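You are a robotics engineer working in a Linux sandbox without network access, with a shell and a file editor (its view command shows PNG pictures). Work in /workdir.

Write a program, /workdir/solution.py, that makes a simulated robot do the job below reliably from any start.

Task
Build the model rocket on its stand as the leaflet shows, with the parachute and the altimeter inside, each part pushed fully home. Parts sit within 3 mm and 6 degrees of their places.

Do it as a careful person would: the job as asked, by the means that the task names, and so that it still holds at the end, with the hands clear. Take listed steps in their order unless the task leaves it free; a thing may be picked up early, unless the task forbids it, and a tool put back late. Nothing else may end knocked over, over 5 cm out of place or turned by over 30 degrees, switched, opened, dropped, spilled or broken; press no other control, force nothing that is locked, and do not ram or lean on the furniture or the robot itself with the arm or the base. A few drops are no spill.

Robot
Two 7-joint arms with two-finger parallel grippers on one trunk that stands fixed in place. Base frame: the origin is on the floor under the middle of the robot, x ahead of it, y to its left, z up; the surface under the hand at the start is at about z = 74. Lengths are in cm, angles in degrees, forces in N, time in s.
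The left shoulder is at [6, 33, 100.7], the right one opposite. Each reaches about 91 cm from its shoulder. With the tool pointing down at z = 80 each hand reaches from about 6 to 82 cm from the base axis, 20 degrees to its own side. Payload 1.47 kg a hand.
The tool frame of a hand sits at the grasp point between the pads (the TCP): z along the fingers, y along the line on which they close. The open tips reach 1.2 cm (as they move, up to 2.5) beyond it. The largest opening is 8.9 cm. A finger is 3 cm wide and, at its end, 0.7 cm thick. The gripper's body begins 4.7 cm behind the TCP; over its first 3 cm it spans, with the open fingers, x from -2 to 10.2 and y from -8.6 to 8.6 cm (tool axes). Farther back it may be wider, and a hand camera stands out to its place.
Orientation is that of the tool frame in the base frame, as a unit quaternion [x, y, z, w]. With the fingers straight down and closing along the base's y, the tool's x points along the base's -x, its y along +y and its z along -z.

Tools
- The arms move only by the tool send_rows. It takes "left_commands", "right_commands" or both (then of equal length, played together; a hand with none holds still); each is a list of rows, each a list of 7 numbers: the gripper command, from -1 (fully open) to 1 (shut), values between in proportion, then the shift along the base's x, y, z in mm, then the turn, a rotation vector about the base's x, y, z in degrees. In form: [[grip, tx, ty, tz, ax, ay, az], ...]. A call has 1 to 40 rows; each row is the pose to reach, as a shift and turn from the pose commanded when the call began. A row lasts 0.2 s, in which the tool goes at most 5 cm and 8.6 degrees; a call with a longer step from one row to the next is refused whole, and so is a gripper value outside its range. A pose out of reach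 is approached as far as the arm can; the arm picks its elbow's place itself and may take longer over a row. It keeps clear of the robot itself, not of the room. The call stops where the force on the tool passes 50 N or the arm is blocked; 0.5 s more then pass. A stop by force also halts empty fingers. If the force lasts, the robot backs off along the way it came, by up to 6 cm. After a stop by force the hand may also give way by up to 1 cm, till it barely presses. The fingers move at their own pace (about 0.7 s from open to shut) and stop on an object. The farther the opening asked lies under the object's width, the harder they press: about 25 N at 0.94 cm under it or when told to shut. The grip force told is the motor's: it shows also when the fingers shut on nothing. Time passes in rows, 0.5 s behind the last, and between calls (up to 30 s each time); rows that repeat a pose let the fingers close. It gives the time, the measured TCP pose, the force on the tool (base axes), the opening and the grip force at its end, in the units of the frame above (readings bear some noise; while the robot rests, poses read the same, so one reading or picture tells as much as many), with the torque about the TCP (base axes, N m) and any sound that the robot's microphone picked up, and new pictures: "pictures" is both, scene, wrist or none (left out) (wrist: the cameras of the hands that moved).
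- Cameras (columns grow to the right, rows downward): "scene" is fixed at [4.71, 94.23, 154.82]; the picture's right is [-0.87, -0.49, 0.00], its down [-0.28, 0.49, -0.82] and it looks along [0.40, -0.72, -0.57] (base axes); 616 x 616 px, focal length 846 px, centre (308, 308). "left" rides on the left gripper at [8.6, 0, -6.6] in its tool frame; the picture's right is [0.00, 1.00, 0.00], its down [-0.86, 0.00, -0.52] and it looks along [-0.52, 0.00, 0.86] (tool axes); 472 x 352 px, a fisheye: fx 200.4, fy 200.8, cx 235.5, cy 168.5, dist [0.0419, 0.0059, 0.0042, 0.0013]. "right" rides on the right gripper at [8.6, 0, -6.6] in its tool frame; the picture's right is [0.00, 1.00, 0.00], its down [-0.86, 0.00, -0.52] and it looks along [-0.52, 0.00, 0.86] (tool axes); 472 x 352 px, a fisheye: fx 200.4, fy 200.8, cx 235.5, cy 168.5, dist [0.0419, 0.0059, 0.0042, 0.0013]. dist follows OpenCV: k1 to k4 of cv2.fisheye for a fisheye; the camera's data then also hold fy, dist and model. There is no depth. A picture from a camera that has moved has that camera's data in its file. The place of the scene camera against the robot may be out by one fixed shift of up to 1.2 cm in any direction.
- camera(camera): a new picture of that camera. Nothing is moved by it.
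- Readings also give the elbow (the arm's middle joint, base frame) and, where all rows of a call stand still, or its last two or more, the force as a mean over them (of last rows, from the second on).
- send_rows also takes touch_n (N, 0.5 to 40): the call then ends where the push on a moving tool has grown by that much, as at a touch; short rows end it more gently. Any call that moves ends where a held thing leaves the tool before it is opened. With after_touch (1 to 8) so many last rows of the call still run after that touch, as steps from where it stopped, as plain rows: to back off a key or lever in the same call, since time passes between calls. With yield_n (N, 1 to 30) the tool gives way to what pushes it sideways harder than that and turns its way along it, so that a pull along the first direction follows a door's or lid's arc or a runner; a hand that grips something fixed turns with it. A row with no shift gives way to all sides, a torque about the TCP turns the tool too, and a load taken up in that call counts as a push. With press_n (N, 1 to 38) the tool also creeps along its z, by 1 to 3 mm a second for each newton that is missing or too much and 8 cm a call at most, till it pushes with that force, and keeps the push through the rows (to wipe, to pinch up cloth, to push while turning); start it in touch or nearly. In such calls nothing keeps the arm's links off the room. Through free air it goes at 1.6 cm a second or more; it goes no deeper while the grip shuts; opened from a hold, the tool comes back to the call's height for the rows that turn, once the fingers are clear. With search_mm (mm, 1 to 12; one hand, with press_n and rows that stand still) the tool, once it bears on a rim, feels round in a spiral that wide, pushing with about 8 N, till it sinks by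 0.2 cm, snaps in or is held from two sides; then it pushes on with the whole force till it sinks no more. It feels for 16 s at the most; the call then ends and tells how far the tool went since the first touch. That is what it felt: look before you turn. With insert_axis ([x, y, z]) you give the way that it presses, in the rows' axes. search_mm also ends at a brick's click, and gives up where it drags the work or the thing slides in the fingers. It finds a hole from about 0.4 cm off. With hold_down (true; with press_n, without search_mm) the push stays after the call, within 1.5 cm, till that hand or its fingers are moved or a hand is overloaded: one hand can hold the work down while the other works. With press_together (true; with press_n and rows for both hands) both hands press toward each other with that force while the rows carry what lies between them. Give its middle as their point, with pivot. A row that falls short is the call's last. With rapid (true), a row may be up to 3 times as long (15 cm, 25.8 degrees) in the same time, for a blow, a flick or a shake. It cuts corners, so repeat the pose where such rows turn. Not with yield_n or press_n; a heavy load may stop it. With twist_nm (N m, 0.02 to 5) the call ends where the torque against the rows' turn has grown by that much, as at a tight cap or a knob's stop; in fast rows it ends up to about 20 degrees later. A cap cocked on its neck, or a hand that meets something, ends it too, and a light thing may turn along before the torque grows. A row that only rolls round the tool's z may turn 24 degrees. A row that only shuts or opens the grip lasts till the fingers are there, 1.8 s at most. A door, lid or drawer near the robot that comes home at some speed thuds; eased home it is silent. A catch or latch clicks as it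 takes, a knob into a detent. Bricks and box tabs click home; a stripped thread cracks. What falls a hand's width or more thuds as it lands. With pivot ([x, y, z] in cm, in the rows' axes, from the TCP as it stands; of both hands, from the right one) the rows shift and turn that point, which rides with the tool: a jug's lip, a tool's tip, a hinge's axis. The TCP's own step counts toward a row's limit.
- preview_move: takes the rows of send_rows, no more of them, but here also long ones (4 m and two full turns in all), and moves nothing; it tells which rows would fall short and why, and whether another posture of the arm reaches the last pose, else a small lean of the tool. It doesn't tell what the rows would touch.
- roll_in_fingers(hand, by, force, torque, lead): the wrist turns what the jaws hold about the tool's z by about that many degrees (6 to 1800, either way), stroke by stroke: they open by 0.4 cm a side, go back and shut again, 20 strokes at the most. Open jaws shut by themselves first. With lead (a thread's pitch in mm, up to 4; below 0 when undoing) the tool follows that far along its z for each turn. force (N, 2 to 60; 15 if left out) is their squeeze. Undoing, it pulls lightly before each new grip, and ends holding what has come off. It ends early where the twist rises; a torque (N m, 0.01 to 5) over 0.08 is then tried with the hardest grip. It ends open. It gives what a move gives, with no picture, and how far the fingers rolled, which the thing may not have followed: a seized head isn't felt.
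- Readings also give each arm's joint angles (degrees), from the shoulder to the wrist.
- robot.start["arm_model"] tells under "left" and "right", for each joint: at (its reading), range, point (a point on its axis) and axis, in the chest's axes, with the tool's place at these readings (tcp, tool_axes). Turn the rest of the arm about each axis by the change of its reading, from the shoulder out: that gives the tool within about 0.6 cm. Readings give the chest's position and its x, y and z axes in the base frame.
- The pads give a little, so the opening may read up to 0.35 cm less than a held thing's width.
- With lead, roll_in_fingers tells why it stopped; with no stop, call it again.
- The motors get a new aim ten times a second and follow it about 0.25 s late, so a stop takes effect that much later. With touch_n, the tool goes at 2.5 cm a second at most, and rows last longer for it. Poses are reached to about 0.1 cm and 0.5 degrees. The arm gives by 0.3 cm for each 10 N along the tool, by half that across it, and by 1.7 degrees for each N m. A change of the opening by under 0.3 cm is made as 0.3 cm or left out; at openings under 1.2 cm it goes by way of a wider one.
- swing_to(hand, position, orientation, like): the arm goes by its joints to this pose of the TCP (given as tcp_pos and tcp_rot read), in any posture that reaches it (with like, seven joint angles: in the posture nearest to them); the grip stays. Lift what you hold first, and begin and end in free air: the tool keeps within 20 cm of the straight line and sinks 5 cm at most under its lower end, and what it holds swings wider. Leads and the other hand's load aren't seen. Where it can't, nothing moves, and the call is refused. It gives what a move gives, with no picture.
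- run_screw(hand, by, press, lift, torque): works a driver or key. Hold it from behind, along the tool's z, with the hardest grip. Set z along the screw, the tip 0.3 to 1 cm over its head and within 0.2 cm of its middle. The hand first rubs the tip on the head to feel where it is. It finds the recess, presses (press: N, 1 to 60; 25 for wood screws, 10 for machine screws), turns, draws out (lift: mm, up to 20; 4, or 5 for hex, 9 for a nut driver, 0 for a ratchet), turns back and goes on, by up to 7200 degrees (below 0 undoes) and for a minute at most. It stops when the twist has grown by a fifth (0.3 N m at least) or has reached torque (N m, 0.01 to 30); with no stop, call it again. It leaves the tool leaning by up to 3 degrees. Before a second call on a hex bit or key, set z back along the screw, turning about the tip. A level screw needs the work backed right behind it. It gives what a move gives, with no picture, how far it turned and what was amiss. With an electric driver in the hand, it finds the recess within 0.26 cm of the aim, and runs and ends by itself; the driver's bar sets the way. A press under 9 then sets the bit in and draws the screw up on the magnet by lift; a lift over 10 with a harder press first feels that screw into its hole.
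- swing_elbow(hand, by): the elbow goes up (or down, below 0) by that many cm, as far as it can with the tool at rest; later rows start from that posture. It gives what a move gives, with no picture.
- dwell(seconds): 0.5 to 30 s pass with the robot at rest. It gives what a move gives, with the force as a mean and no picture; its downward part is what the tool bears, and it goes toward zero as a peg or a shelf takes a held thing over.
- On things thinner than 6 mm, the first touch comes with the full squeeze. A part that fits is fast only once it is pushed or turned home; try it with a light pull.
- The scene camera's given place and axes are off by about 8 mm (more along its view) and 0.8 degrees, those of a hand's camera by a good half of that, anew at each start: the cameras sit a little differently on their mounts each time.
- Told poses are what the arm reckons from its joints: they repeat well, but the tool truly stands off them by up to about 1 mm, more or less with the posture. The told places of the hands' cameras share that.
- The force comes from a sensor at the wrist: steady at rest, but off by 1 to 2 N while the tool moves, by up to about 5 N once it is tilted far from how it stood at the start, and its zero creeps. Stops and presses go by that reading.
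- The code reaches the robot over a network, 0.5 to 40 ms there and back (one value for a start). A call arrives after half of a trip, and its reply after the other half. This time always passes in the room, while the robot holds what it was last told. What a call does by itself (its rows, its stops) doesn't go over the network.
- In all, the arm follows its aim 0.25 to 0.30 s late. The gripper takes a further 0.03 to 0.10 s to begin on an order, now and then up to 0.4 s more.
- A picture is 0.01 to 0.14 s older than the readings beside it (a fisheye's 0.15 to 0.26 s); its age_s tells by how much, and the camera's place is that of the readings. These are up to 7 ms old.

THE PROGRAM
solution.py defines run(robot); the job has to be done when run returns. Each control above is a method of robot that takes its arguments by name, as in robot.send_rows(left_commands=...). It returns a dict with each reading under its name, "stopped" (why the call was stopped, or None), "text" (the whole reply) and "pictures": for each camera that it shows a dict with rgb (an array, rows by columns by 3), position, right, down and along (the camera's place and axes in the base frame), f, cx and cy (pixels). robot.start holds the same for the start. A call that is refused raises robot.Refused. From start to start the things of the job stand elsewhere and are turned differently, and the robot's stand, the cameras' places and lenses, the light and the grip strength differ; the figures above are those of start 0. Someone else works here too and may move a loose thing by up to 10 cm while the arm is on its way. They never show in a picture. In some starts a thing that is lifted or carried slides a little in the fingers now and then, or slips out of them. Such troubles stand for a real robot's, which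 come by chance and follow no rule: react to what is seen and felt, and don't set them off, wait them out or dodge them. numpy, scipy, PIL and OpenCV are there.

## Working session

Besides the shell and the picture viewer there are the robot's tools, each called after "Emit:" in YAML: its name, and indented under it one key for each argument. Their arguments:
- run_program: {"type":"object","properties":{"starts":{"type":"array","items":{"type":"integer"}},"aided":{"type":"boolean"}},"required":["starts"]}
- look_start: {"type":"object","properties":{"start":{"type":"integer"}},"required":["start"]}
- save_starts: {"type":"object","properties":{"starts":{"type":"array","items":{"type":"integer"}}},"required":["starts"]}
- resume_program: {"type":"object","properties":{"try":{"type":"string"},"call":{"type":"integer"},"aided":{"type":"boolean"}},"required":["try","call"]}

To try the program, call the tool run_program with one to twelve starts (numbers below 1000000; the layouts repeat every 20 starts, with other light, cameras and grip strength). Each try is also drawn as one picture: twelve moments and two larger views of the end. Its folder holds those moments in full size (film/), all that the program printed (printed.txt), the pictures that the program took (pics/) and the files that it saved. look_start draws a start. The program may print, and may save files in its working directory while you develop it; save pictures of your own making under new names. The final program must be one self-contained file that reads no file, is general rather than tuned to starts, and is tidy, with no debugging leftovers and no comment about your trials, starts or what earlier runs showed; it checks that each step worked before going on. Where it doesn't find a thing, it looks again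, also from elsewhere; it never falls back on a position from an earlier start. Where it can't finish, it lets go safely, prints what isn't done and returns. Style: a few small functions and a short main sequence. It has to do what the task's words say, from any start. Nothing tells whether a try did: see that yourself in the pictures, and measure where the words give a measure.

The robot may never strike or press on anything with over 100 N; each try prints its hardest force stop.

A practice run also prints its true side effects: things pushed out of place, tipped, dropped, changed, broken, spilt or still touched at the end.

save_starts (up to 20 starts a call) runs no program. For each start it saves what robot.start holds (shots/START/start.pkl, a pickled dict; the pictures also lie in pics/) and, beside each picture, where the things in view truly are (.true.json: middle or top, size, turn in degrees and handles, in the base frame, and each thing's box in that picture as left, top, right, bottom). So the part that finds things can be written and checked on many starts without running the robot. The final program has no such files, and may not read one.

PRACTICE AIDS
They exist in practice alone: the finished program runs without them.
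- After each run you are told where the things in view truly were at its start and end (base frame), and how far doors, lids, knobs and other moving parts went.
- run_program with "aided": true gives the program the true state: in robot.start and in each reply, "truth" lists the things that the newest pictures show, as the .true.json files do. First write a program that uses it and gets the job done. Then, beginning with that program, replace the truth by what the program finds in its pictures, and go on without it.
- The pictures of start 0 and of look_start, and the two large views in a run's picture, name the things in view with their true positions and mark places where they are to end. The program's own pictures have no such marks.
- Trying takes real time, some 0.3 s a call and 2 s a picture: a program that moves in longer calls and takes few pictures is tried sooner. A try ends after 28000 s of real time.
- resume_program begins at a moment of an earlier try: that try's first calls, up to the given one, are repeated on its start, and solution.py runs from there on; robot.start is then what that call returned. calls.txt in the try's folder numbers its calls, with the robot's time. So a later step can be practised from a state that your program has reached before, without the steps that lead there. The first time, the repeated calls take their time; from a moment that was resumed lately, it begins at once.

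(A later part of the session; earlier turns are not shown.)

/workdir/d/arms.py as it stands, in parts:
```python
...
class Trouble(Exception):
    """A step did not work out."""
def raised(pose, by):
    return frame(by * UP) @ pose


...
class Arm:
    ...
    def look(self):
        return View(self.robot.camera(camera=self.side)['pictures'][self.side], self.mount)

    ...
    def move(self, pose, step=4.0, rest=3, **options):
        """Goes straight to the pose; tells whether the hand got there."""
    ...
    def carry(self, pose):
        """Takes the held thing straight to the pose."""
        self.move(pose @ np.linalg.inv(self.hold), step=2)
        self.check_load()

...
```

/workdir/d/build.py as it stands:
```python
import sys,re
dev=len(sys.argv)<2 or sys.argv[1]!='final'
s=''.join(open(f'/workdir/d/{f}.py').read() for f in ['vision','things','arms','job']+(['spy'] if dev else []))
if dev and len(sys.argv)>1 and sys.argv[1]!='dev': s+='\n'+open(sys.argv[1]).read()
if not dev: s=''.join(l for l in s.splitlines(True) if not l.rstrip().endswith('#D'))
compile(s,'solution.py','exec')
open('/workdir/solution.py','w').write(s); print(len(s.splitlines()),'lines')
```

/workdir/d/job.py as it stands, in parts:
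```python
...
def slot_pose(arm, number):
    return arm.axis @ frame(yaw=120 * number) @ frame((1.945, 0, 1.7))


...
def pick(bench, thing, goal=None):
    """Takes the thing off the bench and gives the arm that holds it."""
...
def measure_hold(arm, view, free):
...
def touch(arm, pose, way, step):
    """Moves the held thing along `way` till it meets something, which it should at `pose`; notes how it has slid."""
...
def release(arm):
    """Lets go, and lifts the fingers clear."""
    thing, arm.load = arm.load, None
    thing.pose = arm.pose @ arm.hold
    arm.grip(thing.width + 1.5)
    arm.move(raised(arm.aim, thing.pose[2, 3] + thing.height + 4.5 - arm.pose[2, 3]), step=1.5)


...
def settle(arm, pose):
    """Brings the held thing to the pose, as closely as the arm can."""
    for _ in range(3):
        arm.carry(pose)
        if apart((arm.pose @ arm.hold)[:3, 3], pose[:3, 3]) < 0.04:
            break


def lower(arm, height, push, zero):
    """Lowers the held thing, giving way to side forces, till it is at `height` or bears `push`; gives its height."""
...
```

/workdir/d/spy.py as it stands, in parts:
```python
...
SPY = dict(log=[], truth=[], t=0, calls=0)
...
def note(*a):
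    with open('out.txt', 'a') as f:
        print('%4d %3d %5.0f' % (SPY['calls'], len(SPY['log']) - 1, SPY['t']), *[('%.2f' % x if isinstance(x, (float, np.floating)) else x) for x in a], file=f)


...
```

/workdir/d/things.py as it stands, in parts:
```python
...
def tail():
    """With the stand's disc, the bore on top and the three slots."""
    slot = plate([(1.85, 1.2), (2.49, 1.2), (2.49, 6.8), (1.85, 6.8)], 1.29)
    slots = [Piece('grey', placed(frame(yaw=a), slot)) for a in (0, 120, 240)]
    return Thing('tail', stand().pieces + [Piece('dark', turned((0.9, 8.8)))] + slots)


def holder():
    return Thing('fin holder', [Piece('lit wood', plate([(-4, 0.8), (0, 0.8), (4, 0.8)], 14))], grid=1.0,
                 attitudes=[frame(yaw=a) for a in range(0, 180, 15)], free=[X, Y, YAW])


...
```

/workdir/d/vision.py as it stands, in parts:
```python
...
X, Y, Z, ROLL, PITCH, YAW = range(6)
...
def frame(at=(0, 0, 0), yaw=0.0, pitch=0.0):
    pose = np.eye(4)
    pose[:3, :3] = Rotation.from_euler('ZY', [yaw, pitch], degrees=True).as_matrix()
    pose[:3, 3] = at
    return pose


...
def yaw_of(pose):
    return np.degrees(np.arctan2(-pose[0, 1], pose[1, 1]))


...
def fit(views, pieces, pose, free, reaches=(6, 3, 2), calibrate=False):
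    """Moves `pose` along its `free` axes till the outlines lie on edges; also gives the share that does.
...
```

Emit:
run_program:
  starts: [1,2,4,5,6,7,8,9]
  aided: true

```text
start 1: the program ran to its end; ended at 513 s after 376 calls; force stops 0; side effects: none; picture: runs/016_start1/film.png
truly, at the start (base frame, cm): rocket fin middle [45.3, 26.0, 77.3], turned 32.0 degrees; rocket fin middle [47.7, 22.2, 77.3], turned 32.0 degrees; rocket fin middle [50.0, 18.4, 77.3], turned 32.0 degrees; white body tube middle [53.4, -11.0, 78.5], turned 125.0 degrees; packed parachute middle [31.2, -14.7, 76.4], turned 115.0 degrees; blue coupler middle [43.2, -6.1, 75.7], turned 55.0 degrees; rocket altimeter middle [58.7, 22.2, 75.7], turned 157.0 degrees; clear payload tube middle [64.8, -19.7, 76.8], turned -107.0 degrees; red nose cone middle [57.1, 5.5, 77.8], turned -6.0 degrees; rocket tail middle [43.1, 4.0, 79.0], turned -90.0 degrees; rocket leaflet middle [73.3, 7.9, 87.3], turned -84.0 degrees; fin holder middle [47.6, 22.1, 74.9], turned -58.0 degrees
truly, at the end (base frame, cm): rocket fin middle [40.5, -0.2, 78.2], turned -119.0 degrees; rocket fin middle [40.3, 8.2, 78.2], turned 121.0 degrees; rocket fin middle [47.6, 4.1, 78.2], turned 1.0 degrees; white body tube middle [42.8, 4.1, 85.3], turned 140.0 degrees; blue coupler middle [42.8, 4.0, 90.3], turned 71.0 degrees; rocket altimeter middle [42.8, 4.1, 92.7], turned 127.0 degrees; clear payload tube middle [42.8, 4.0, 93.8], turned -77.0 degrees; red nose cone middle [42.8, 3.9, 99.2], turned -5.0 degrees; folded teal t-shirt middle [38.8, 54.8, 77.1], turned -89.0 degrees; folded teal t-shirt middle [39.1, 55.2, 75.0], turned -91.0 degrees
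done

start 2: the program ran to its end; ended at 600 s after 383 calls; force stops 0; side effects: none; picture: runs/016_start2/film.png
truly, at the start (base frame, cm): rocket fin middle [40.3, 19.7, 77.3], turned 3.0 degrees; rocket fin middle [40.5, 15.2, 77.3], turned 3.0 degrees; rocket fin middle [40.8, 10.7, 77.3], turned 3.0 degrees; white body tube middle [53.8, 17.0, 78.5], turned 5.0 degrees; packed parachute middle [23.7, -2.2, 76.4], turned 126.0 degrees; blue coupler middle [55.0, -11.3, 75.7], turned -21.0 degrees; rocket altimeter middle [45.4, 27.3, 75.7], turned -119.0 degrees; clear payload tube middle [55.9, 7.3, 76.8], turned 168.0 degrees; red nose cone middle [29.2, 21.5, 77.8], turned -5.0 degrees; folded teal t-shirt middle [38.8, 49.8, 77.1], turned -89.0 degrees; rocket tail middle [43.1, -1.0, 79.0], turned -90.0 degrees; folded teal t-shirt middle [39.1, 50.2, 75.0], turned -91.0 degrees; fin holder middle [40.4, 15.2, 74.9], turned -87.0 degrees
truly, at the end (base frame, cm): rocket fin middle [40.6, -5.3, 78.2], turned -117.0 degrees; rocket fin middle [38.9, 5.3, 77.1], turned 121.0 degrees; rocket fin middle [47.7, -0.8, 78.2], turned 3.0 degrees; white body tube middle [42.8, -1.0, 85.3], turned -13.0 degrees; blue coupler middle [42.9, -1.0, 90.3], turned -10.0 degrees; clear payload tube middle [42.9, -1.0, 93.8], turned 152.0 degrees; red nose cone middle [42.8, -1.0, 99.2], turned -35.0 degrees; folded teal t-shirt middle [38.8, 49.8, 77.1], turned -89.0 degrees; folded teal t-shirt middle [39.1, 50.2, 75.0], turned -91.0 degrees
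done

start 4: the program ran to its end; ended at 580 s after 448 calls; force stops 0; side effects: none; picture: runs/016_start4/film.png
truly, at the start (base frame, cm): rocket fin middle [48.1, 17.7, 77.3], turned -27.0 degrees; rocket fin middle [46.0, 13.7, 77.3], turned -27.0 degrees; rocket fin middle [44.0, 9.7, 77.3], turned -27.0 degrees; white body tube middle [38.9, -38.7, 78.5], turned -8.0 degrees; packed parachute middle [53.6, -22.1, 76.4], turned 65.0 degrees; blue coupler middle [28.0, -22.5, 75.7], turned -114.0 degrees; rocket altimeter middle [48.7, -10.9, 75.7], turned 152.0 degrees; clear payload tube middle [30.5, -5.0, 76.8], turned 70.0 degrees; red nose cone middle [56.4, -5.9, 77.8], turned 44.0 degrees; rocket tail middle [43.1, -6.0, 79.0], turned -90.0 degrees; fin holder middle [45.9, 13.7, 74.9], turned -117.0 degrees; rocket leaflet middle [72.1, -10.2, 87.3], turned -89.0 degrees; folded teal t-shirt middle [38.8, 44.8, 77.1], turned -89.0 degrees
truly, at the end (base frame, cm): rocket fin middle [41.0, -10.5, 78.2], turned -111.0 degrees; rocket fin middle [39.9, -2.2, 78.2], turned 126.0 degrees; rocket fin middle [47.6, -5.3, 78.2], turned 9.0 degrees; white body tube middle [42.8, -6.1, 85.3], turned 7.0 degrees; blue coupler middle [42.7, -6.1, 90.3], turned -98.0 degrees; rocket altimeter middle [42.7, -6.1, 92.7], turned -178.0 degrees; clear payload tube middle [42.8, -6.1, 93.8], turned 41.0 degrees; red nose cone middle [42.8, -6.1, 99.2], turned 45.0 degrees; folded teal t-shirt middle [38.8, 44.8, 77.1], turned -89.0 degrees; folded teal t-shirt middle [39.1, 45.2, 75.0], turned -91.0 degrees
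done

start 5: the program ran to its end; ended at 123 s after 104 calls; force stops 0; side effects: none; picture: runs/016_start5/film.png
truly, at the start (base frame, cm): rocket fin middle [37.8, 19.9, 77.3], turned -24.0 degrees; rocket fin middle [36.0, 15.8, 77.3], turned -24.0 degrees; rocket fin middle [34.1, 11.7, 77.3], turned -24.0 degrees; white body tube middle [62.2, 2.9, 78.5], turned -92.0 degrees; packed parachute middle [46.0, -16.0, 76.4], turned 142.0 degrees; blue coupler middle [48.9, 11.0, 75.7], turned 131.0 degrees; rocket altimeter middle [42.7, -5.4, 75.7], turned -92.0 degrees; clear payload tube middle [35.3, -16.5, 76.8], turned -89.0 degrees; red nose cone middle [52.1, 18.4, 77.8], turned 26.0 degrees; fin holder middle [35.9, 15.8, 74.9], turned -114.0 degrees; rocket tail middle [48.1, -1.0, 79.0], turned -90.0 degrees; folded teal t-shirt middle [43.8, 49.8, 77.1], turned -89.0 degrees; folded teal t-shirt middle [44.1, 50.2, 75.0], turned -91.0 degrees
truly, at the end (base frame, cm): rocket fin middle [37.8, 19.9, 77.3], turned -24.0 degrees; rocket fin middle [36.0, 15.8, 77.3], turned -24.0 degrees; rocket fin middle [34.1, 11.7, 77.3], turned -24.0 degrees; white body tube middle [62.2, 2.9, 78.5], turned -92.0 degrees; packed parachute middle [46.0, -16.0, 76.4], turned 142.0 degrees; blue coupler middle [48.9, 11.0, 75.7], turned 131.0 degrees; rocket altimeter middle [42.7, -5.4, 75.7], turned -92.0 degrees; clear payload tube middle [35.3, -16.5, 76.8], turned -89.0 degrees; red nose cone middle [52.1, 18.4, 77.8], turned 26.0 degrees; rocket tail middle [48.1, -1.0, 79.0], turned -90.0 degrees; rocket leaflet middle [78.2, -3.3, 87.3], turned -91.0 degrees
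Not done: the altimeter could not be put in place

start 6: the program ran to its end; ended at 639 s after 429 calls; force stops 0; side effects: none; picture: runs/016_start6/film.png
truly, at the start (base frame, cm): rocket fin middle [37.7, 22.4, 77.3], turned 0.0 degrees; rocket fin middle [37.7, 17.9, 77.3], turned 0.0 degrees; rocket fin middle [37.7, 13.4, 77.3], turned 0.0 degrees; white body tube middle [45.9, -10.7, 78.5], turned -55.0 degrees; packed parachute middle [58.0, -2.4, 76.4], turned -27.0 degrees; blue coupler middle [61.5, -23.3, 75.7], turned 88.0 degrees; rocket altimeter middle [27.7, 20.4, 75.7], turned 138.0 degrees; clear payload tube middle [32.5, -13.3, 76.8], turned 37.0 degrees; red nose cone middle [39.3, 31.7, 77.8], turned 44.0 degrees; rocket tail middle [48.1, -1.0, 79.0], turned -90.0 degrees; fin holder middle [37.6, 17.9, 74.9], turned -90.0 degrees; folded teal t-shirt middle [43.8, 49.8, 77.1], turned -89.0 degrees; rocket leaflet middle [74.1, 6.9, 87.3], turned -92.0 degrees; folded teal t-shirt middle [44.1, 50.2, 75.0], turned -91.0 degrees
truly, at the end (base frame, cm): rocket fin middle [45.7, -5.5, 77.7], turned -111.0 degrees; rocket fin middle [45.5, 3.3, 77.7], turned 121.0 degrees; rocket fin middle [51.9, 1.5, 78.2], turned 30.0 degrees; white body tube middle [47.8, -0.9, 85.3], turned -40.0 degrees; blue coupler middle [47.7, -0.9, 90.3], turned 119.0 degrees; rocket altimeter middle [47.8, -0.9, 92.7], turned 93.0 degrees; clear payload tube middle [47.7, -0.9, 93.8], turned 82.0 degrees; red nose cone middle [47.6, -0.8, 99.2], turned -1.0 degrees; folded teal t-shirt middle [43.8, 49.8, 77.1], turned -89.0 degrees; folded teal t-shirt middle [44.1, 50.2, 75.0], turned -91.0 degrees
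done

start 7: the program ran to its end; ended at 274 s after 191 calls; force stops 0; side effects: none; picture: runs/016_start7/film.png
truly, at the start (base frame, cm): rocket fin middle [28.9, 8.3, 77.3], turned 2.0 degrees; rocket fin middle [29.0, 3.8, 77.3], turned 2.0 degrees; rocket fin middle [29.1, -0.7, 77.3], turned 2.0 degrees; white body tube middle [44.2, -34.5, 78.5], turned 120.0 degrees; packed parachute middle [31.1, -10.0, 76.4], turned 28.0 degrees; blue coupler middle [49.8, -13.4, 75.7], turned -159.0 degrees; rocket altimeter middle [56.7, 22.3, 75.7], turned 112.0 degrees; clear payload tube middle [28.5, -30.5, 76.8], turned -78.0 degrees; red nose cone middle [44.0, 6.7, 77.8], turned -174.0 degrees; rocket tail middle [43.1, -11.0, 79.0], turned -90.0 degrees; folded teal t-shirt middle [38.8, 39.8, 77.1], turned -89.0 degrees; fin holder middle [28.9, 3.7, 74.9], turned -88.0 degrees; folded teal t-shirt middle [39.1, 40.2, 75.0], turned -91.0 degrees; rocket leaflet middle [70.3, -10.6, 87.3], turned -83.0 degrees
truly, at the end (base frame, cm): rocket fin middle [31.0, 3.5, 76.1], turned 1.0 degrees; rocket fin middle [40.4, -6.8, 78.2], turned 119.0 degrees; rocket fin middle [47.6, -11.1, 78.2], turned -1.0 degrees; white body tube middle [44.2, -34.5, 78.5], turned 120.0 degrees; packed parachute middle [31.1, -10.0, 76.4], turned 28.0 degrees; blue coupler middle [38.6, 12.6, 75.8], turned -144.0 degrees; rocket altimeter middle [56.7, 22.3, 75.7], turned 112.0 degrees; clear payload tube middle [28.5, -30.5, 76.8], turned -78.0 degrees; red nose cone middle [44.0, 6.7, 77.8], turned -174.0 degrees; rocket tail middle [43.1, -11.0, 79.0], turned -91.0 degrees; rocket leaflet middle [70.3, -10.6, 87.3], turned -83.0 degrees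; folded teal t-shirt middle [38.8, 39.8, 77.1], turned -89.0 degrees; fin holder middle [28.9, 3.9, 74.9], turned -88.0 degrees; folded teal t-shirt middle [39.1, 40.2, 75.0], turned -91.0 degrees
Not done: the fin 3 slipped out of the fingers

start 8: the program ran to its end; ended at 527 s after 371 calls; force stops 0; side effects: none; picture: runs/016_start8/film.png
truly, at the start (base frame, cm): rocket fin middle [31.8, 21.7, 77.3], turned -9.0 degrees; rocket fin middle [31.0, 17.3, 77.3], turned -9.0 degrees; rocket fin middle [30.3, 12.8, 77.3], turned -9.0 degrees; white body tube middle [25.8, -8.5, 78.5], turned -178.0 degrees; packed parachute middle [36.1, -32.5, 76.4], turned -166.0 degrees; blue coupler middle [41.3, -21.8, 75.7], turned 154.0 degrees; rocket altimeter middle [47.7, 6.5, 75.7], turned -92.0 degrees; clear payload tube middle [59.4, -15.4, 76.8], turned 24.0 degrees; red nose cone middle [61.0, 18.4, 77.8], turned 44.0 degrees; rocket tail middle [43.1, -1.0, 79.0], turned -90.0 degrees; fin holder middle [30.9, 17.3, 74.9], turned -99.0 degrees; rocket leaflet middle [75.9, -8.1, 87.3], turned -84.0 degrees; folded teal t-shirt middle [38.8, 49.8, 77.1], turned -89.0 degrees; folded teal t-shirt middle [39.1, 50.2, 75.0], turned -91.0 degrees
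truly, at the end (base frame, cm): rocket fin middle [40.3, -5.1, 78.2], turned -121.0 degrees; rocket fin middle [40.6, 3.4, 78.2], turned 117.0 degrees; rocket fin middle [47.6, -1.2, 78.2], turned -3.0 degrees; white body tube middle [42.8, -1.0, 85.3], turned -164.0 degrees; blue coupler middle [42.8, -1.0, 90.3], turned 162.0 degrees; rocket altimeter middle [42.8, -1.1, 92.7], turned -92.0 degrees; clear payload tube middle [42.7, -1.0, 93.8], turned 24.0 degrees; red nose cone middle [42.7, -1.0, 99.2], turned 29.0 degrees; folded teal t-shirt middle [38.8, 49.8, 77.1], turned -89.0 degrees; folded teal t-shirt middle [39.1, 50.2, 75.0], turned -91.0 degrees
done

start 9: the program ran to its end; ended at 546 s after 390 calls; force stops 0; side effects: none; picture: runs/016_start9/film.png
truly, at the start (base frame, cm): rocket fin middle [37.8, 19.6, 77.3], turned 12.0 degrees; rocket fin middle [38.8, 15.2, 77.3], turned 12.0 degrees; rocket fin middle [39.7, 10.8, 77.3], turned 12.0 degrees; white body tube middle [33.1, -4.8, 78.5], turned 40.0 degrees; packed parachute middle [24.6, 1.7, 76.4], turned -36.0 degrees; blue coupler middle [43.1, -20.4, 75.7], turned 92.0 degrees; rocket altimeter middle [47.4, 28.9, 75.7], turned -16.0 degrees; clear payload tube middle [51.3, -19.3, 76.8], turned 51.0 degrees; red nose cone middle [52.3, 13.9, 77.8], turned -33.0 degrees; rocket tail middle [43.1, -1.0, 79.0], turned -90.0 degrees; rocket leaflet middle [69.1, 7.8, 87.3], turned -86.0 degrees; fin holder middle [38.7, 15.2, 74.9], turned -78.0 degrees; folded teal t-shirt middle [38.8, 49.8, 77.1], turned -89.0 degrees; folded teal t-shirt middle [39.1, 50.2, 75.0], turned -91.0 degrees
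truly, at the end (base frame, cm): rocket fin middle [40.9, -5.4, 78.2], turned -113.0 degrees; rocket fin middle [39.9, 2.9, 78.2], turned 127.0 degrees; rocket fin middle [47.6, -0.3, 78.2], turned 7.0 degrees; white body tube middle [42.8, -0.9, 85.3], turned 56.0 degrees; blue coupler middle [42.7, -1.0, 90.3], turned 93.0 degrees; rocket altimeter middle [42.7, -0.9, 92.7], turned -46.0 degrees; clear payload tube middle [42.7, -1.0, 93.8], turned 66.0 degrees; red nose cone middle [42.7, -1.1, 99.2], turned -47.0 degrees; folded teal t-shirt middle [38.8, 49.8, 77.1], turned -89.0 degrees; folded teal t-shirt middle [39.1, 50.2, 75.0], turned -91.0 degrees
done
```

```bash
cd /workdir; cat > d/s.py <<'E'
# summary of the events of a run
import sys,glob,re
for f in sorted(glob.glob(f'/workdir/runs/{int(sys.argv[1]):03d}_start*/out.txt'),key=lambda f:int(f.split('start')[1].split('/')[0])):
    if len(sys.argv)>2 and f.split('start')[1].split('/')[0] not in sys.argv[2:]: continue
    print('==',f.split('/')[3]); cur=''
    for l in open(f):
        l=l.rstrip(); w=l[15:]
        v=[[float(x) for x in b.split()] for b in re.findall(r'\[([-\d\. e+]+)\]',w)]
        if w.startswith('grasp'): cur=w[6:16]+w[w.index(' yaw')-6:w.index(' yaw')]
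        show=any(k in w for k in ('TROUBLE','fell','short','Error','File','EVENT')) and 'preview' not in w
        if '>>' in w and 'touch' not in w.split('first touch')[0][:70]: show=True
        if 'first touch' in w: show=True; l=l[:100]
        if w.startswith('touch') and max(map(abs,v[0]))>0.25: show=True
        if w.startswith('home') and (abs(float(w.split()[1]))>0.25 or int(w.split()[-1])>3): show=True
        if w.startswith('follow') and float(w.split('moved')[1].split()[0])>0.6: show=True
        if w.startswith('found') and (' None ' not in w or (v and max(map(abs,v[0][:2]))>(1.5 if 'stand' in w else 0.6))): show=True
        if w.startswith('in hand') and int(w.split()[-1])>2: show=True
        if w.startswith('placed') and (not w.endswith(('tilt 0','tilt 1','tilt 2'))): show=True
        if show: print(l[:15],cur,'|',l[15:150].replace('>> send_rows','>>'))
E
python3 d/s.py 16
```

```text
== 016_start1
== 016_start2
  94  25   139   | found parachute 160 err [0.   0.08 0.  ] true [23.7, -2.2, 76.4] tilt 0
 152  33   228  fin 2 righ right | touch [ 0.26 -0.   -0.  ] [-0.1  0.4  0.2]
 157  33   250  fin 2 righ right |    >> ['the right tool went since the first touch: [-0.44, 0.07, -0.05]']
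 159  33   260  fin 2 righ right |    >> ['the right tool went since the first touch: [-0.31, 0.53, -5.27]', '
 161  34   261  fin 2 righ right | home -0.49 TRUE [-0.16 -0.05 -0.04] tilt 7
 165  35   266  fin 2 righ right | placed err [ 0.69 -1.11  0.98] true [38.9, 5.3, 77.1] tilt 13
 196  38   324  fin 3 left3 left |    >> ['the left tool went since the first touch: [-0.38, 0.23, -5.01]', 's
 339  62   529  clear tubee left |    >> ['the left tool went since the first touch: [0.23, 0.07, 0.02]']
 341  62   540  clear tubee left |    >> ['the left tool went since the first touch: [0.23, 0.34, -1.03]', 'st
== 016_start4
 122  25   173  fin 2 left2 left | follow fin 2 moved 2.56 err [-1.19 -2.26 -0.1 ] true [45.9, 13.7, 74.9] tilt 0
 127  26   175  fin 2 left2 left | follow fin 2 moved 2.52 err [ 0.06 -0.07 -0.1 ] true [45.9, 13.7, 74.9] tilt 0
 132  27   178  fin 2 left2 left | follow fin 2 moved 2.49 err [-1.18 -2.23 -0.1 ] true [45.9, 13.7, 74.9] tilt 0
 137  28   180  fin 2 left2 left | follow fin 2 moved 2.50 err [-0.06  0.01 -0.1 ] true [45.9, 13.7, 74.9] tilt 0
 137  28   180  fin 2 left2 left | TROUBLE the fin 2 does not stay in its place
 141  29   186  fin 2 left2 left |    fell err [-0.06 -0.05  0.  ] true [46.0, 13.7, 77.3] tilt 0
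 146  30   189  fin 2 left2 left | follow fin 2 moved 2.53 err [-1.22 -2.24 -0.1 ] true [45.9, 13.7, 74.9] tilt 0
 151  31   191  fin 2 left2 left | follow fin 2 moved 2.52 err [-0.07  0.   -0.1 ] true [45.9, 13.7, 74.9] tilt 0
 156  32   194  fin 2 left2 left | follow fin 2 moved 2.51 err [-1.22 -2.22 -0.1 ] true [45.9, 13.7, 74.9] tilt 0
 161  33   196  fin 2 left2 left | follow fin 2 moved 2.51 err [-0.05 -0.01 -0.1 ] true [45.9, 13.7, 74.9] tilt 0
 161  33   196  fin 2 left2 left | TROUBLE the fin 2 does not stay in its place
 165  34   202  fin 2 left2 left |    fell err [-0.04 -0.06  0.  ] true [46.0, 13.7, 77.3] tilt 0
 170  35   205  fin 2 left2 left | follow fin 2 moved 2.52 err [-1.24 -2.23 -0.1 ] true [45.9, 13.7, 74.9] tilt 0
 175  36   207  fin 2 left2 left | follow fin 2 moved 2.53 err [-0.04 -0.01 -0.1 ] true [45.9, 13.7, 74.9] tilt 0
 201  39   252  fin 2 left2 left |    >> ['the left tool went since the first touch: [-0.37, -0.15, -5.03]', '
== 016_start5
  68  17    82   | TROUBLE there is no way to take the altimeter
  72  18   103   |    fell err [-0.03  0.04 -0.05] true [42.7, -5.4, 75.7] tilt 0
  78  18   103   | TROUBLE there is no way to take the altimeter
  82  19   110   |    fell err [-0.03  0.04 -0.05] true [42.7, -5.4, 75.7] tilt 0
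  88  19   110   | TROUBLE there is no way to take the altimeter
  92  20   116   |    fell err [-0.03  0.04 -0.05] true [42.7, -5.4, 75.7] tilt 0
  98  20   116   | TROUBLE there is no way to take the altimeter
 102  21   123   |    fell err [-0.03  0.04 -0.05] true [42.7, -5.4, 75.7] tilt 0
 102  21   123   | TROUBLE the altimeter could not be put in place
== 016_start6
  96  25   147   | found altimeter 160 err [-0.08  0.06 -0.05] true [27.7, 20.4, 75.7] tilt 0
 131  30   202  fin 1 righ right | follow fin 1 moved 3.30 err [-0.15 -3.28 -0.1 ] true [37.6, 17.9, 74.9] tilt 0
 135  31   204  fin 1 righ right | follow fin 1 moved 3.21 err [-0.18 -0.06 -0.1 ] true [37.6, 17.9, 74.9] tilt 0
 194  39   288  fin 2 righ right | touch [ 0.28 -0.   -0.  ] [-0.4  0.6  0.1]
 201  39   313  fin 2 righ right |    >> ['the right tool went since the first touch: [0.09, -0.22, -0.59]']
 213  40   326  fin 2 righ right | home -0.51 TRUE [-0.09 -0.18  0.01] tilt 1
 247  44   389  fin 3 left3 left |    >> ['the left tool went since the first touch: [-0.48, 0.07, -5.58]', 's
 249  45   390  fin 3 left3 left | home -0.46 TRUE [-0.01  0.09 -0.01] tilt 1
== 016_start7
 133  27   198  fin 2 left2 left | touch [ 0.   0.  -1.9] [ 0.3 -0.3  1. ]
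 170  31   246  fin 3 left3 left |    >> ['heard: thud', 'stopped in row 4 (left hand): the held thing left the tool; the commanded pose is now the measured one
 170  31   246  fin 3 left3 left | TROUBLE the fin 3 slipped out of the fingers
 174  32   253  fin 3 left3 left |    fell err [-2.26  4.85  1.2 ] true [31.0, 3.5, 76.1] tilt 90
 189  36   274  fin 3 left3 left |    fell err [-2.26  4.85  1.2 ] true [31.0, 3.5, 76.1] tilt 90
 189  36   274  fin 3 left3 left | TROUBLE the fin 3 slipped out of the fingers
== 016_start8
 186  32   281  fin 3 left3 left |    >> ['the left tool went since the first touch: [-0.35, 0.24, -5.02]', 's
 267  45   390  coupler ri right | touch [ 0.   0.  -0.5] [-0.1  0.1  0. ]
== 016_start9
  81  20   121  fin 1 left1 left | follow fin 1 moved 2.39 err [ 0.48 -2.31 -0.1 ] true [38.7, 15.2, 74.9] tilt 0
  86  21   124  fin 1 left1 left | follow fin 1 moved 2.26 err [-0.   -0.11 -0.1 ] true [38.7, 15.2, 74.9] tilt 0
 153  29   224  fin 2 left2 left |    >> ['the left tool went since the first touch: [-0.3, -0.12, -5.02]', 's
 298  51   422  altimeter r left | follow altimeter moved 7.21 err [ 0.12 -0.02 -0.05] true [49.1, 22.0, 75.7] tilt 0
```

```bash
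cd /workdir; g(){ awk -v a=$2 -v b=$3 '$1>=a && $1<=b' runs/016_start$1/out.txt | grep -v "touch|" | cut -c1-160; }; g 2 140 161; g 6 180 203;  g 9 135 153; g 4 180 201; g 8 170 186
```

```text
 140  32   204 at fin 2 0.87 [ 0.22 -0.03  0.  ] err [-0.08  0.12  0.  ] true [40.5, 15.2, 77.3] tilt 0
 141  32   206 shut 0.41 [-0.3 -0.5  0.2]
 146  33   214 in hand fin 2 0.32 [0.   0.12 0.  ] 0.44 [-0.04  0.12 -0.  ] 4.74 gap 0.41 TRUE [ 0.1  -0.03 -0.03] tilt 0
 146  33   214 axis 0.70 [0.04 0.03 0.  ] -0.01 [0.0]
 148  33   220 touch [-0.   -0.    0.02] [ 0.  -0.3  0.4]
 152  33   228 touch [ 0.26 -0.   -0.  ] [-0.1  0.4  0.2]
 153  33   230       z 81.50 [41.74  0.76] [0. 0. 0.]
 154  33   231       z 81.02 [41.75  0.75] [ 0.  -0.1  0.2]
 155  33   232       z 80.81 [41.79  0.76] [ 0.3 -0.3  4.4]
 157  33   250    >> send_rows ['the right tool went since the first touch: [-0.44, 0.07, -0.05]']
 157  33   250       z 80.80 [41.53  0.97] [ 1.5 -2.3  7.7]
 159  33   260    >> send_rows ['the right tool went since the first touch: [-0.31, 0.53, -5.27]', 'stopped in row 2 (right hand): it sank and bears again, or i
 159  33   260       z 75.22 [40.85  1.99] [ 0.1 -0.5  0.4]
 160  33   261       z 75.21 [40.87  2.  ] [-3.  -3.5 10.2]
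 161  34   261 home -0.49 TRUE [-0.16 -0.05 -0.04] tilt 7
 181  38   263 at fin 2 0.76 [0.1  0.03 0.  ] err [-0.17 -0.05  0.  ] true [37.7, 17.9, 77.3] tilt 0
 182  38   265 shut 0.39 [ 0.1 -0.2  0.2]
 188  39   274 in hand fin 2 0.40 [-0.    0.15  0.  ] 0.46 [0.03 0.16 0.  ] 2.97 gap 0.39 TRUE [ 0.18 -0.03  0.06] tilt 0
 188  39   274 axis 0.68 [0.04 0.05 0.  ] -0.32 [0.0]
 190  39   280 touch [-0.   -0.    0.05] [ 0.3 -0.1  0.8]
 194  39   288 touch [ 0.28 -0.   -0.  ] [-0.4  0.6  0.1]
 197  39   292       z 81.49 [46.67  0.72] [0. 0. 0.]
 198  39   293       z 81.01 [46.69  0.73] [-0.3 -0.1  0.2]
 199  39   295       z 80.81 [46.7   0.76] [-0.6  0.1  4.7]
 201  39   313    >> send_rows ['the right tool went since the first touch: [0.09, -0.22, -0.59]']
 201  39   313       z 80.21 [46.79  0.68] [-1.6  2.7 -0.8]
 202  39   314       z 79.78 [46.81  0.69] [-1.8  2.2  0.7]
 203  39   316       z 79.33 [46.83  0.7 ] [-1.3  2.2  0.8]
 136  28   188 at fin 2 0.82 [0.15 0.03 0.  ] err [ 0.03 -0.14  0.  ] true [38.8, 15.2, 77.3] tilt 0
 137  28   190 shut 0.40 [-0.1  0.4  0.4]
 142  29   197 in hand fin 2 0.32 [0.   0.02 0.  ] 0.40 [-0.35  0.01  0.  ] 5.39 gap 0.40 TRUE [-0.02 -0.03 -0.05] tilt 0
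 142  29   197 axis 0.70 [0.02 0.06 0.  ] -0.02 [0.0]
 144  29   203 touch [-0.   -0.    0.03] [-0.1  0.3  0.7]
 148  29   211 touch [-0.  0.  0.] [-0.4  0.6  0.2]
 149  29   212       z 81.54 [41.89  0.61] [0. 0. 0.]
 150  29   213       z 81.06 [41.89  0.61] [ 0.4 -0.2  0.1]
 151  29   215       z 80.83 [41.92  0.61] [-2.3  2.4  6.7]
 153  29   224    >> send_rows ['the left tool went since the first touch: [-0.3, -0.12, -5.02]', 'stopped in row 2 (left hand): it sank and bears again, or is 
 153  29   224       z 75.81 [41.63  0.47] [-0.1 -0.1  0.7]
 180  37   209 follow fin 2 moved 0.04 err [-0.07 -0.03 -0.1 ] true [45.9, 13.7, 74.9] tilt 0
 183  38   214 at fin 2 0.83 [0.2  0.01 0.  ] err [-0.06 -0.09  0.  ] true [46.0, 13.7, 77.3] tilt 0
 184  38   216 shut 0.39 [-0.3  0.3  0. ]
 190  39   225 in hand fin 2 0.28 [0.  0.1 0. ] 0.36 [-0.19  0.12 -0.  ] 4.24 gap 0.39 TRUE [-0.03 -0.02  0.01] tilt 0
 190  39   225 axis 0.69 [0.02 0.04 0.  ] 0.25 [0.0]
 192  39   231 touch [-0.   -0.    0.02] [-0.3  0.4  0.4]
 196  39   239 touch [ 0.13 -0.   -0.  ] [-0.9  1.   0. ]
 197  39   240       z 81.49 [41.72 -4.33] [0. 0. 0.]
 198  39   242       z 81.00 [41.73 -4.32] [0.  0.1 0.1]
 199  39   243       z 80.78 [41.75 -4.34] [-2.   2.2  5.4]
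 201  39   252    >> send_rows ['the left tool went since the first touch: [-0.37, -0.15, -5.03]', 'stopped in row 2 (left hand): it sank and bears again, or is
 201  39   252       z 75.78 [41.4  -4.51] [-0.3  0.1  0.9]
 170  31   244 shut 0.39 [0.  0.1 0.1]
 175  32   252 in hand fin 3 0.37 [ 0.   -0.08  0.  ] 0.45 [-0.39 -0.07  0.  ] 6.21 gap 0.39 TRUE [ 0.01 -0.01  0.03] tilt 0
 175  32   252 axis 0.71 [ 0.03 -0.03  0.  ] 1.81 [2.0]
 177  32   258 touch [-0.   -0.    0.02] [0.2 0.4 0.6]
 181  32   266 touch [ 0.06 -0.   -0.  ] [-0.4 -0.8 -0.2]
 182  32   268       z 81.52 [41.84 -2.6 ] [0. 0. 0.]
 183  32   269       z 81.01 [41.87 -2.61] [ 0.2 -0.1  0.4]
 184  32   270       z 80.80 [41.94 -2.73] [-0.6  0.4  5.3]
 186  32   281    >> send_rows ['the left tool went since the first touch: [-0.35, 0.24, -5.02]', 'stopped in row 2 (left hand): it sank and bears again, or is 
 186  32   281       z 75.82 [41.66 -2.59] [0.3 0.4 1.2]
```

```bash
cd /workdir; cat > d/x2.py <<'E'
def add_fin(bench, fin, number):
    arm = pick(bench, fin, lambda arm: slot_pose(arm, number))
    view = bench.look(arm, slot_pose(arm, number) @ frame((-10.5, 0, 14.5), 180))
    h0 = arm.hold; measure_hold(arm, view, [Y]); hy = (np.linalg.inv(h0) @ arm.hold)[1, 3]; arm.hold = h0
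    axis, share = fit([view], bench.tail.pieces, arm.axis, [X, Y, YAW])
    arm.axis = frame(arm.axis[:3, 3], yaw_of(axis))
    seat = slot_pose(arm, number)
    ax = (np.linalg.inv(arm.axis @ frame(yaw=120 * number)) @ axis)[:2, 3]
    arm.carry(seat @ frame((-0.9, 0, 10.6)))
    touch(arm, seat @ frame((-0.9, 0, 7.1)), (0, 0, -1), 0.3)
    for x, z in ((-0.9, 7.6), (0.9, 7.6), (0.5, 6.2)):
        arm.carry(seat @ frame((x, 0, z)))
    def where(): return (np.linalg.inv(seat) @ arm.pose @ arm.hold)[:3, 3]
    v = arm.look()
    d, _ = fit([v], bench.tail.pieces[:1], arm.axis, [X, Y]); f, _ = fit([v], fin.pieces, arm.pose @ arm.hold, [Y], (3, 2))
    near = (np.linalg.inv(arm.axis @ frame(yaw=120 * number)) @ d)[:2, 3], (np.linalg.inv(arm.pose @ arm.hold) @ f)[1, 3]
    def tap(x, y):
        arm.carry(seat @ frame((x, y, 5.4))); zero = arm.force
        arm.carry(seat @ frame((x, y, 4.8)))
        p, F = where(), (arm.force - zero) @ seat[:3, :3]
        note('   tap', x, y, p, F)
        arm.move(raised(arm.aim, 0.6), rest=0)
        return p, F[2] < 1.2
    ys = [tap(0.08, y) for y in (0, 0.06, -0.06, 0.12, -0.12, 0.18, -0.18, 0.25, -0.25)]
    good = [p[1] for p, ok in ys if ok]; y = (min(good) + max(good)) / 2 if good else 0
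    xs = [tap(x, y) for x in (0.3, 0.24, 0.18, 0.12, 0.06, 0, -0.06, -0.12)]
    gx = [p[0] for p, ok in xs if ok]; x = (min(gx) + max(gx)) / 2 if gx else 0
    arm.look()
    note('EVENT', arm.side, number, 'hy', hy, 'ax', ax, 'near', near[0], near[1], '| y', np.array([min(good), max(good)]) if good else None, 'x', np.array([min(gx), max(gx)]) if gx else None, [t['yaw'] + 90 for t in SPY['truth'] if 'tail' in t['name']], yaw_of(axis))
    seat = seat @ frame((x, y, 0))
    settle(arm, raised(seat, 5.5)); zero = arm.force
    if lower(arm, 74, 4, zero) > 77: raise Trouble('x')
    arm.move(raised(arm.aim, 0.3))
    release(arm)
    bench.built.append(fin)
def add_part(bench, part):
    raise SystemExit
def set_aside(bench, part):
    pass
def persist(bench, step, thing, *more):
    if step is add_part: raise Trouble('end')
    step(bench, thing, *more)
_follow = follow
def follow(bench, thing, view):
    p, share = fit([view], bench.holder.pieces, bench.holder.pose, [X, Y, YAW])
    for fin in bench.fins:
        if fin not in bench.built: fin.pose = p @ np.linalg.inv(bench.holder.pose) @ fin.pose
    bench.holder.pose = p
    return 0
E
python3 d/build.py d/x2.py
```

```text
959 lines
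```

Emit:
run_program:
  starts: [2,6,9,8]
  aided: true

```text
start 2: the program ran to its end; ended at 482 s after 367 calls; force stops 0; side effects: none; picture: runs/017_start2/film.png
truly, at the start (base frame, cm): rocket fin middle [40.3, 19.7, 77.3], turned 3.0 degrees; rocket fin middle [40.5, 15.2, 77.3], turned 3.0 degrees; rocket fin middle [40.8, 10.7, 77.3], turned 3.0 degrees; white body tube middle [53.8, 17.0, 78.5], turned 5.0 degrees; packed parachute middle [23.7, -2.2, 76.4], turned 126.0 degrees; blue coupler middle [55.0, -11.3, 75.7], turned -21.0 degrees; rocket altimeter middle [45.4, 27.3, 75.7], turned -119.0 degrees; clear payload tube middle [55.9, 7.3, 76.8], turned 168.0 degrees; red nose cone middle [29.2, 21.5, 77.8], turned -5.0 degrees; folded teal t-shirt middle [38.8, 49.8, 77.1], turned -89.0 degrees; rocket tail middle [43.1, -1.0, 79.0], turned -90.0 degrees; folded teal t-shirt middle [39.1, 50.2, 75.0], turned -91.0 degrees; fin holder middle [40.4, 15.2, 74.9], turned -87.0 degrees
truly, at the end (base frame, cm): rocket fin middle [40.2, -5.1, 78.2], turned -121.0 degrees; rocket fin middle [39.4, 5.0, 77.1], turned 116.0 degrees; rocket fin middle [47.6, -1.2, 78.2], turned -2.0 degrees; white body tube middle [53.8, 17.0, 78.5], turned 5.0 degrees; packed parachute middle [23.7, -2.2, 76.4], turned 126.0 degrees; blue coupler middle [55.0, -11.3, 75.7], turned -21.0 degrees; rocket altimeter middle [45.4, 27.3, 75.7], turned -119.0 degrees; clear payload tube middle [55.9, 7.3, 76.8], turned 168.0 degrees; red nose cone middle [29.2, 21.5, 77.8], turned -5.0 degrees; rocket tail middle [43.0, -1.0, 79.0], turned -92.0 degrees; fin holder middle [40.4, 15.4, 74.9], turned -86.0 degrees; rocket leaflet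 middle [74.0, 0.8, 87.3], turned -95.0 degrees
Not done: end

start 6: the program ran to its end; ended at 185 s after 138 calls; force stops 0; side effects: rkt fin2 is still touched; picture: runs/017_start6/film.png
truly, at the start (base frame, cm): rocket fin middle [37.7, 22.4, 77.3], turned 0.0 degrees; rocket fin middle [37.7, 17.9, 77.3], turned 0.0 degrees; rocket fin middle [37.7, 13.4, 77.3], turned 0.0 degrees; white body tube middle [45.9, -10.7, 78.5], turned -55.0 degrees; packed parachute middle [58.0, -2.4, 76.4], turned -27.0 degrees; blue coupler middle [61.5, -23.3, 75.7], turned 88.0 degrees; rocket altimeter middle [27.7, 20.4, 75.7], turned 138.0 degrees; clear payload tube middle [32.5, -13.3, 76.8], turned 37.0 degrees; red nose cone middle [39.3, 31.7, 77.8], turned 44.0 degrees; rocket tail middle [48.1, -1.0, 79.0], turned -90.0 degrees; fin holder middle [37.6, 17.9, 74.9], turned -90.0 degrees; folded teal t-shirt middle [43.8, 49.8, 77.1], turned -89.0 degrees; rocket leaflet middle [74.1, 6.9, 87.3], turned -92.0 degrees; folded teal t-shirt middle [44.1, 50.2, 75.0], turned -91.0 degrees
truly, at the end (base frame, cm): rocket fin middle [37.7, 22.4, 77.3], turned 0.0 degrees; rocket fin middle [37.7, 17.9, 77.3], turned 0.0 degrees; rocket fin middle [52.7, -1.0, 83.2], turned 0.0 degrees; white body tube middle [45.9, -10.7, 78.5], turned -55.0 degrees; packed parachute middle [58.0, -2.4, 76.4], turned -27.0 degrees; blue coupler middle [61.5, -23.3, 75.7], turned 88.0 degrees; rocket altimeter middle [27.7, 20.4, 75.7], turned 138.0 degrees; clear payload tube middle [32.5, -13.3, 76.8], turned 37.0 degrees; red nose cone middle [39.3, 31.7, 77.8], turned 44.0 degrees; rocket tail middle [48.1, -0.9, 79.0], turned -78.0 degrees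; rocket leaflet middle [74.1, 6.9, 87.3], turned -92.0 degrees; fin holder middle [37.6, 18.0, 74.9], turned -90.0 degrees
Not done: x

start 9: the program ran to its end; ended at 422 s after 331 calls; force stops 0; side effects: none; picture: runs/017_start9/film.png
truly, at the start (base frame, cm): rocket fin middle [37.8, 19.6, 77.3], turned 12.0 degrees; rocket fin middle [38.8, 15.2, 77.3], turned 12.0 degrees; rocket fin middle [39.7, 10.8, 77.3], turned 12.0 degrees; white body tube middle [33.1, -4.8, 78.5], turned 40.0 degrees; packed parachute middle [24.6, 1.7, 76.4], turned -36.0 degrees; blue coupler middle [43.1, -20.4, 75.7], turned 92.0 degrees; rocket altimeter middle [47.4, 28.9, 75.7], turned -16.0 degrees; clear payload tube middle [51.3, -19.3, 76.8], turned 51.0 degrees; red nose cone middle [52.3, 13.9, 77.8], turned -33.0 degrees; rocket tail middle [43.1, -1.0, 79.0], turned -90.0 degrees; rocket leaflet middle [69.1, 7.8, 87.3], turned -86.0 degrees; fin holder middle [38.7, 15.2, 74.9], turned -78.0 degrees; folded teal t-shirt middle [38.8, 49.8, 77.1], turned -89.0 degrees; folded teal t-shirt middle [39.1, 50.2, 75.0], turned -91.0 degrees
truly, at the end (base frame, cm): rocket fin middle [40.3, -5.2, 78.2], turned -120.0 degrees; rocket fin middle [40.4, 3.2, 78.2], turned 119.0 degrees; rocket fin middle [47.6, -1.1, 78.2], turned -1.0 degrees; white body tube middle [33.1, -4.8, 78.5], turned 40.0 degrees; packed parachute middle [24.6, 1.7, 76.4], turned -36.0 degrees; blue coupler middle [43.1, -20.4, 75.7], turned 92.0 degrees; rocket altimeter middle [47.4, 28.9, 75.7], turned -16.0 degrees; clear payload tube middle [51.3, -19.3, 76.8], turned 51.0 degrees; red nose cone middle [52.3, 13.9, 77.8], turned -33.0 degrees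; rocket tail middle [43.1, -1.0, 79.0], turned -91.0 degrees; fin holder middle [38.7, 15.1, 74.9], turned -78.0 degrees; rocket leaflet middle [69.1, 7.8, 87.3], turned -86.0 degrees
Not done: end

start 8: the program ran to its end; ended at 113 s after 78 calls; force stops 0; side effects: rkt fin2 is still touched; picture: runs/017_start8/film.png
truly, at the start (base frame, cm): rocket fin middle [31.8, 21.7, 77.3], turned -9.0 degrees; rocket fin middle [31.0, 17.3, 77.3], turned -9.0 degrees; rocket fin middle [30.3, 12.8, 77.3], turned -9.0 degrees; white body tube middle [25.8, -8.5, 78.5], turned -178.0 degrees; packed parachute middle [36.1, -32.5, 76.4], turned -166.0 degrees; blue coupler middle [41.3, -21.8, 75.7], turned 154.0 degrees; rocket altimeter middle [47.7, 6.5, 75.7], turned -92.0 degrees; clear payload tube middle [59.4, -15.4, 76.8], turned 24.0 degrees; red nose cone middle [61.0, 18.4, 77.8], turned 44.0 degrees; rocket tail middle [43.1, -1.0, 79.0], turned -90.0 degrees; fin holder middle [30.9, 17.3, 74.9], turned -99.0 degrees; rocket leaflet middle [75.9, -8.1, 87.3], turned -84.0 degrees; folded teal t-shirt middle [38.8, 49.8, 77.1], turned -89.0 degrees; folded teal t-shirt middle [39.1, 50.2, 75.0], turned -91.0 degrees
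truly, at the end (base frame, cm): rocket fin middle [31.8, 21.9, 77.3], turned -10.0 degrees; rocket fin middle [31.1, 17.4, 77.3], turned -10.0 degrees; rocket fin middle [16.3, -0.9, 74.3], turned 137.0 degrees; white body tube middle [25.8, -8.5, 78.5], turned -178.0 degrees; packed parachute middle [36.1, -32.5, 76.4], turned -166.0 degrees; blue coupler middle [41.3, -21.8, 75.7], turned 154.0 degrees; rocket altimeter middle [47.7, 6.5, 75.7], turned -92.0 degrees; clear payload tube middle [59.4, -15.4, 76.8], turned 24.0 degrees; red nose cone middle [61.0, 18.4, 77.8], turned 44.0 degrees; rocket tail middle [43.1, -1.0, 79.0], turned -90.0 degrees; fin holder middle [31.0, 17.4, 74.9], turned -100.0 degrees; rocket leaflet middle [75.9, -8.1, 87.3], turned -84.0 degrees
Not done: the fin 1 slipped out of the fingers
```

```bash
cd /workdir; grep -h "EVENT\|TROUBLE" runs/017_start*/out.txt | cut -c15-170; grep tap runs/017_start9/out.txt | cut -c15-100 | sed -n 18,34p
```

```text
 EVENT right 0 hy 0.06 ax [0.01 0.06] near [-0.04  0.01] 0.03 | y [-0.24 -0.01] x [-0.1   0.07] [-2.0] 0.18
 EVENT right 1 hy 0.15 ax [-0.04  0.02] near [-0.02 -0.04] 0.12 | y None x [0.17 0.24] [-1.0] -1.34
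 EVENT left 2 hy -0.01 ax [0.   0.04] near [-0.    0.03] -0.00 | y [-0.1  -0.01] x [0.07 0.21] [-1.0] -0.38
 TROUBLE end
 EVENT left 0 hy 0.11 ax [0.01 0.02] near [-0.07  0.02] 0.13 | y [-0.04  0.18] x [-0.06  0.12] [12.0] -0.40
 TROUBLE x
 TROUBLE the fin 1 slipped out of the fingers
 EVENT left 0 hy -0.05 ax [-0.02  0.  ] near [-0.08  0.01] -0.02 | y [-0.01  0.21] x [-0.06  0.08] [0.0] 0.22
 EVENT left 1 hy 0.01 ax [0.04 0.03] near [-0.03  0.  ] 0.05 | y [-0.01  0.02] x [-0.04  0.19] [0.0] 0.22
 EVENT left 2 hy 0.08 ax [ 0.02 -0.04] near [-0.02  0.02] 0.06 | y [-0.22 -0.05] x [-0.12  0.09] [-2.0] 0.15
 TROUBLE end
    tap 0.08 0 [0.1  0.   4.82] [0.14 0.04 0.  ]
    tap 0.08 0.06 [0.05 0.02 4.8 ] [0.05 0.09 0.4 ]
    tap 0.08 -0.06 [ 0.05 -0.01  4.83] [0.29 0.3  0.2 ]
    tap 0.08 0.12 [-0.03  0.2   5.1 ] [1.5  0.98 6.2 ]
    tap 0.08 -0.12 [ 0.01 -0.13  5.09] [0.41 0.11 3.6 ]
    tap 0.08 0.18 [-0.01  0.13  5.06] [0.96 0.25 4.1 ]
    tap 0.08 -0.18 [-0.02 -0.21  5.06] [1.28 0.41 4.6 ]
    tap 0.08 0.25 [-0.01  0.23  5.04] [1.01 0.34 4.1 ]
    tap 0.08 -0.25 [-0.01 -0.23  5.04] [1.35 0.14 5.  ]
    tap 0.30 0.01 [ 0.25 -0.01  5.02] [ 0.48 -0.17  3.5 ]
    tap 0.24 0.01 [ 0.18 -0.05  4.77] [-0.05 -0.09  0.1 ]
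    tap 0.18 0.01 [0.19 0.03 4.77] [-0.22  0.01  0.3 ]
    tap 0.12 0.01 [0.1  0.07 4.83] [-0.27 -0.07  0.  ]
    tap 0.06 0.01 [0.1  0.   4.84] [ 0.26 -0.15 -0.1 ]
    tap 0 0.01 [-0.02  0.01  4.82] [-0.84  0.14  0.1 ]
    tap -0.06 0.01 [-0.04  0.01  4.74] [ 1.98 -0.57 -0.3 ]
    tap -0.12 0.01 [-0.04 -0.03  4.85] [0.27 0.07 1.5 ]
```

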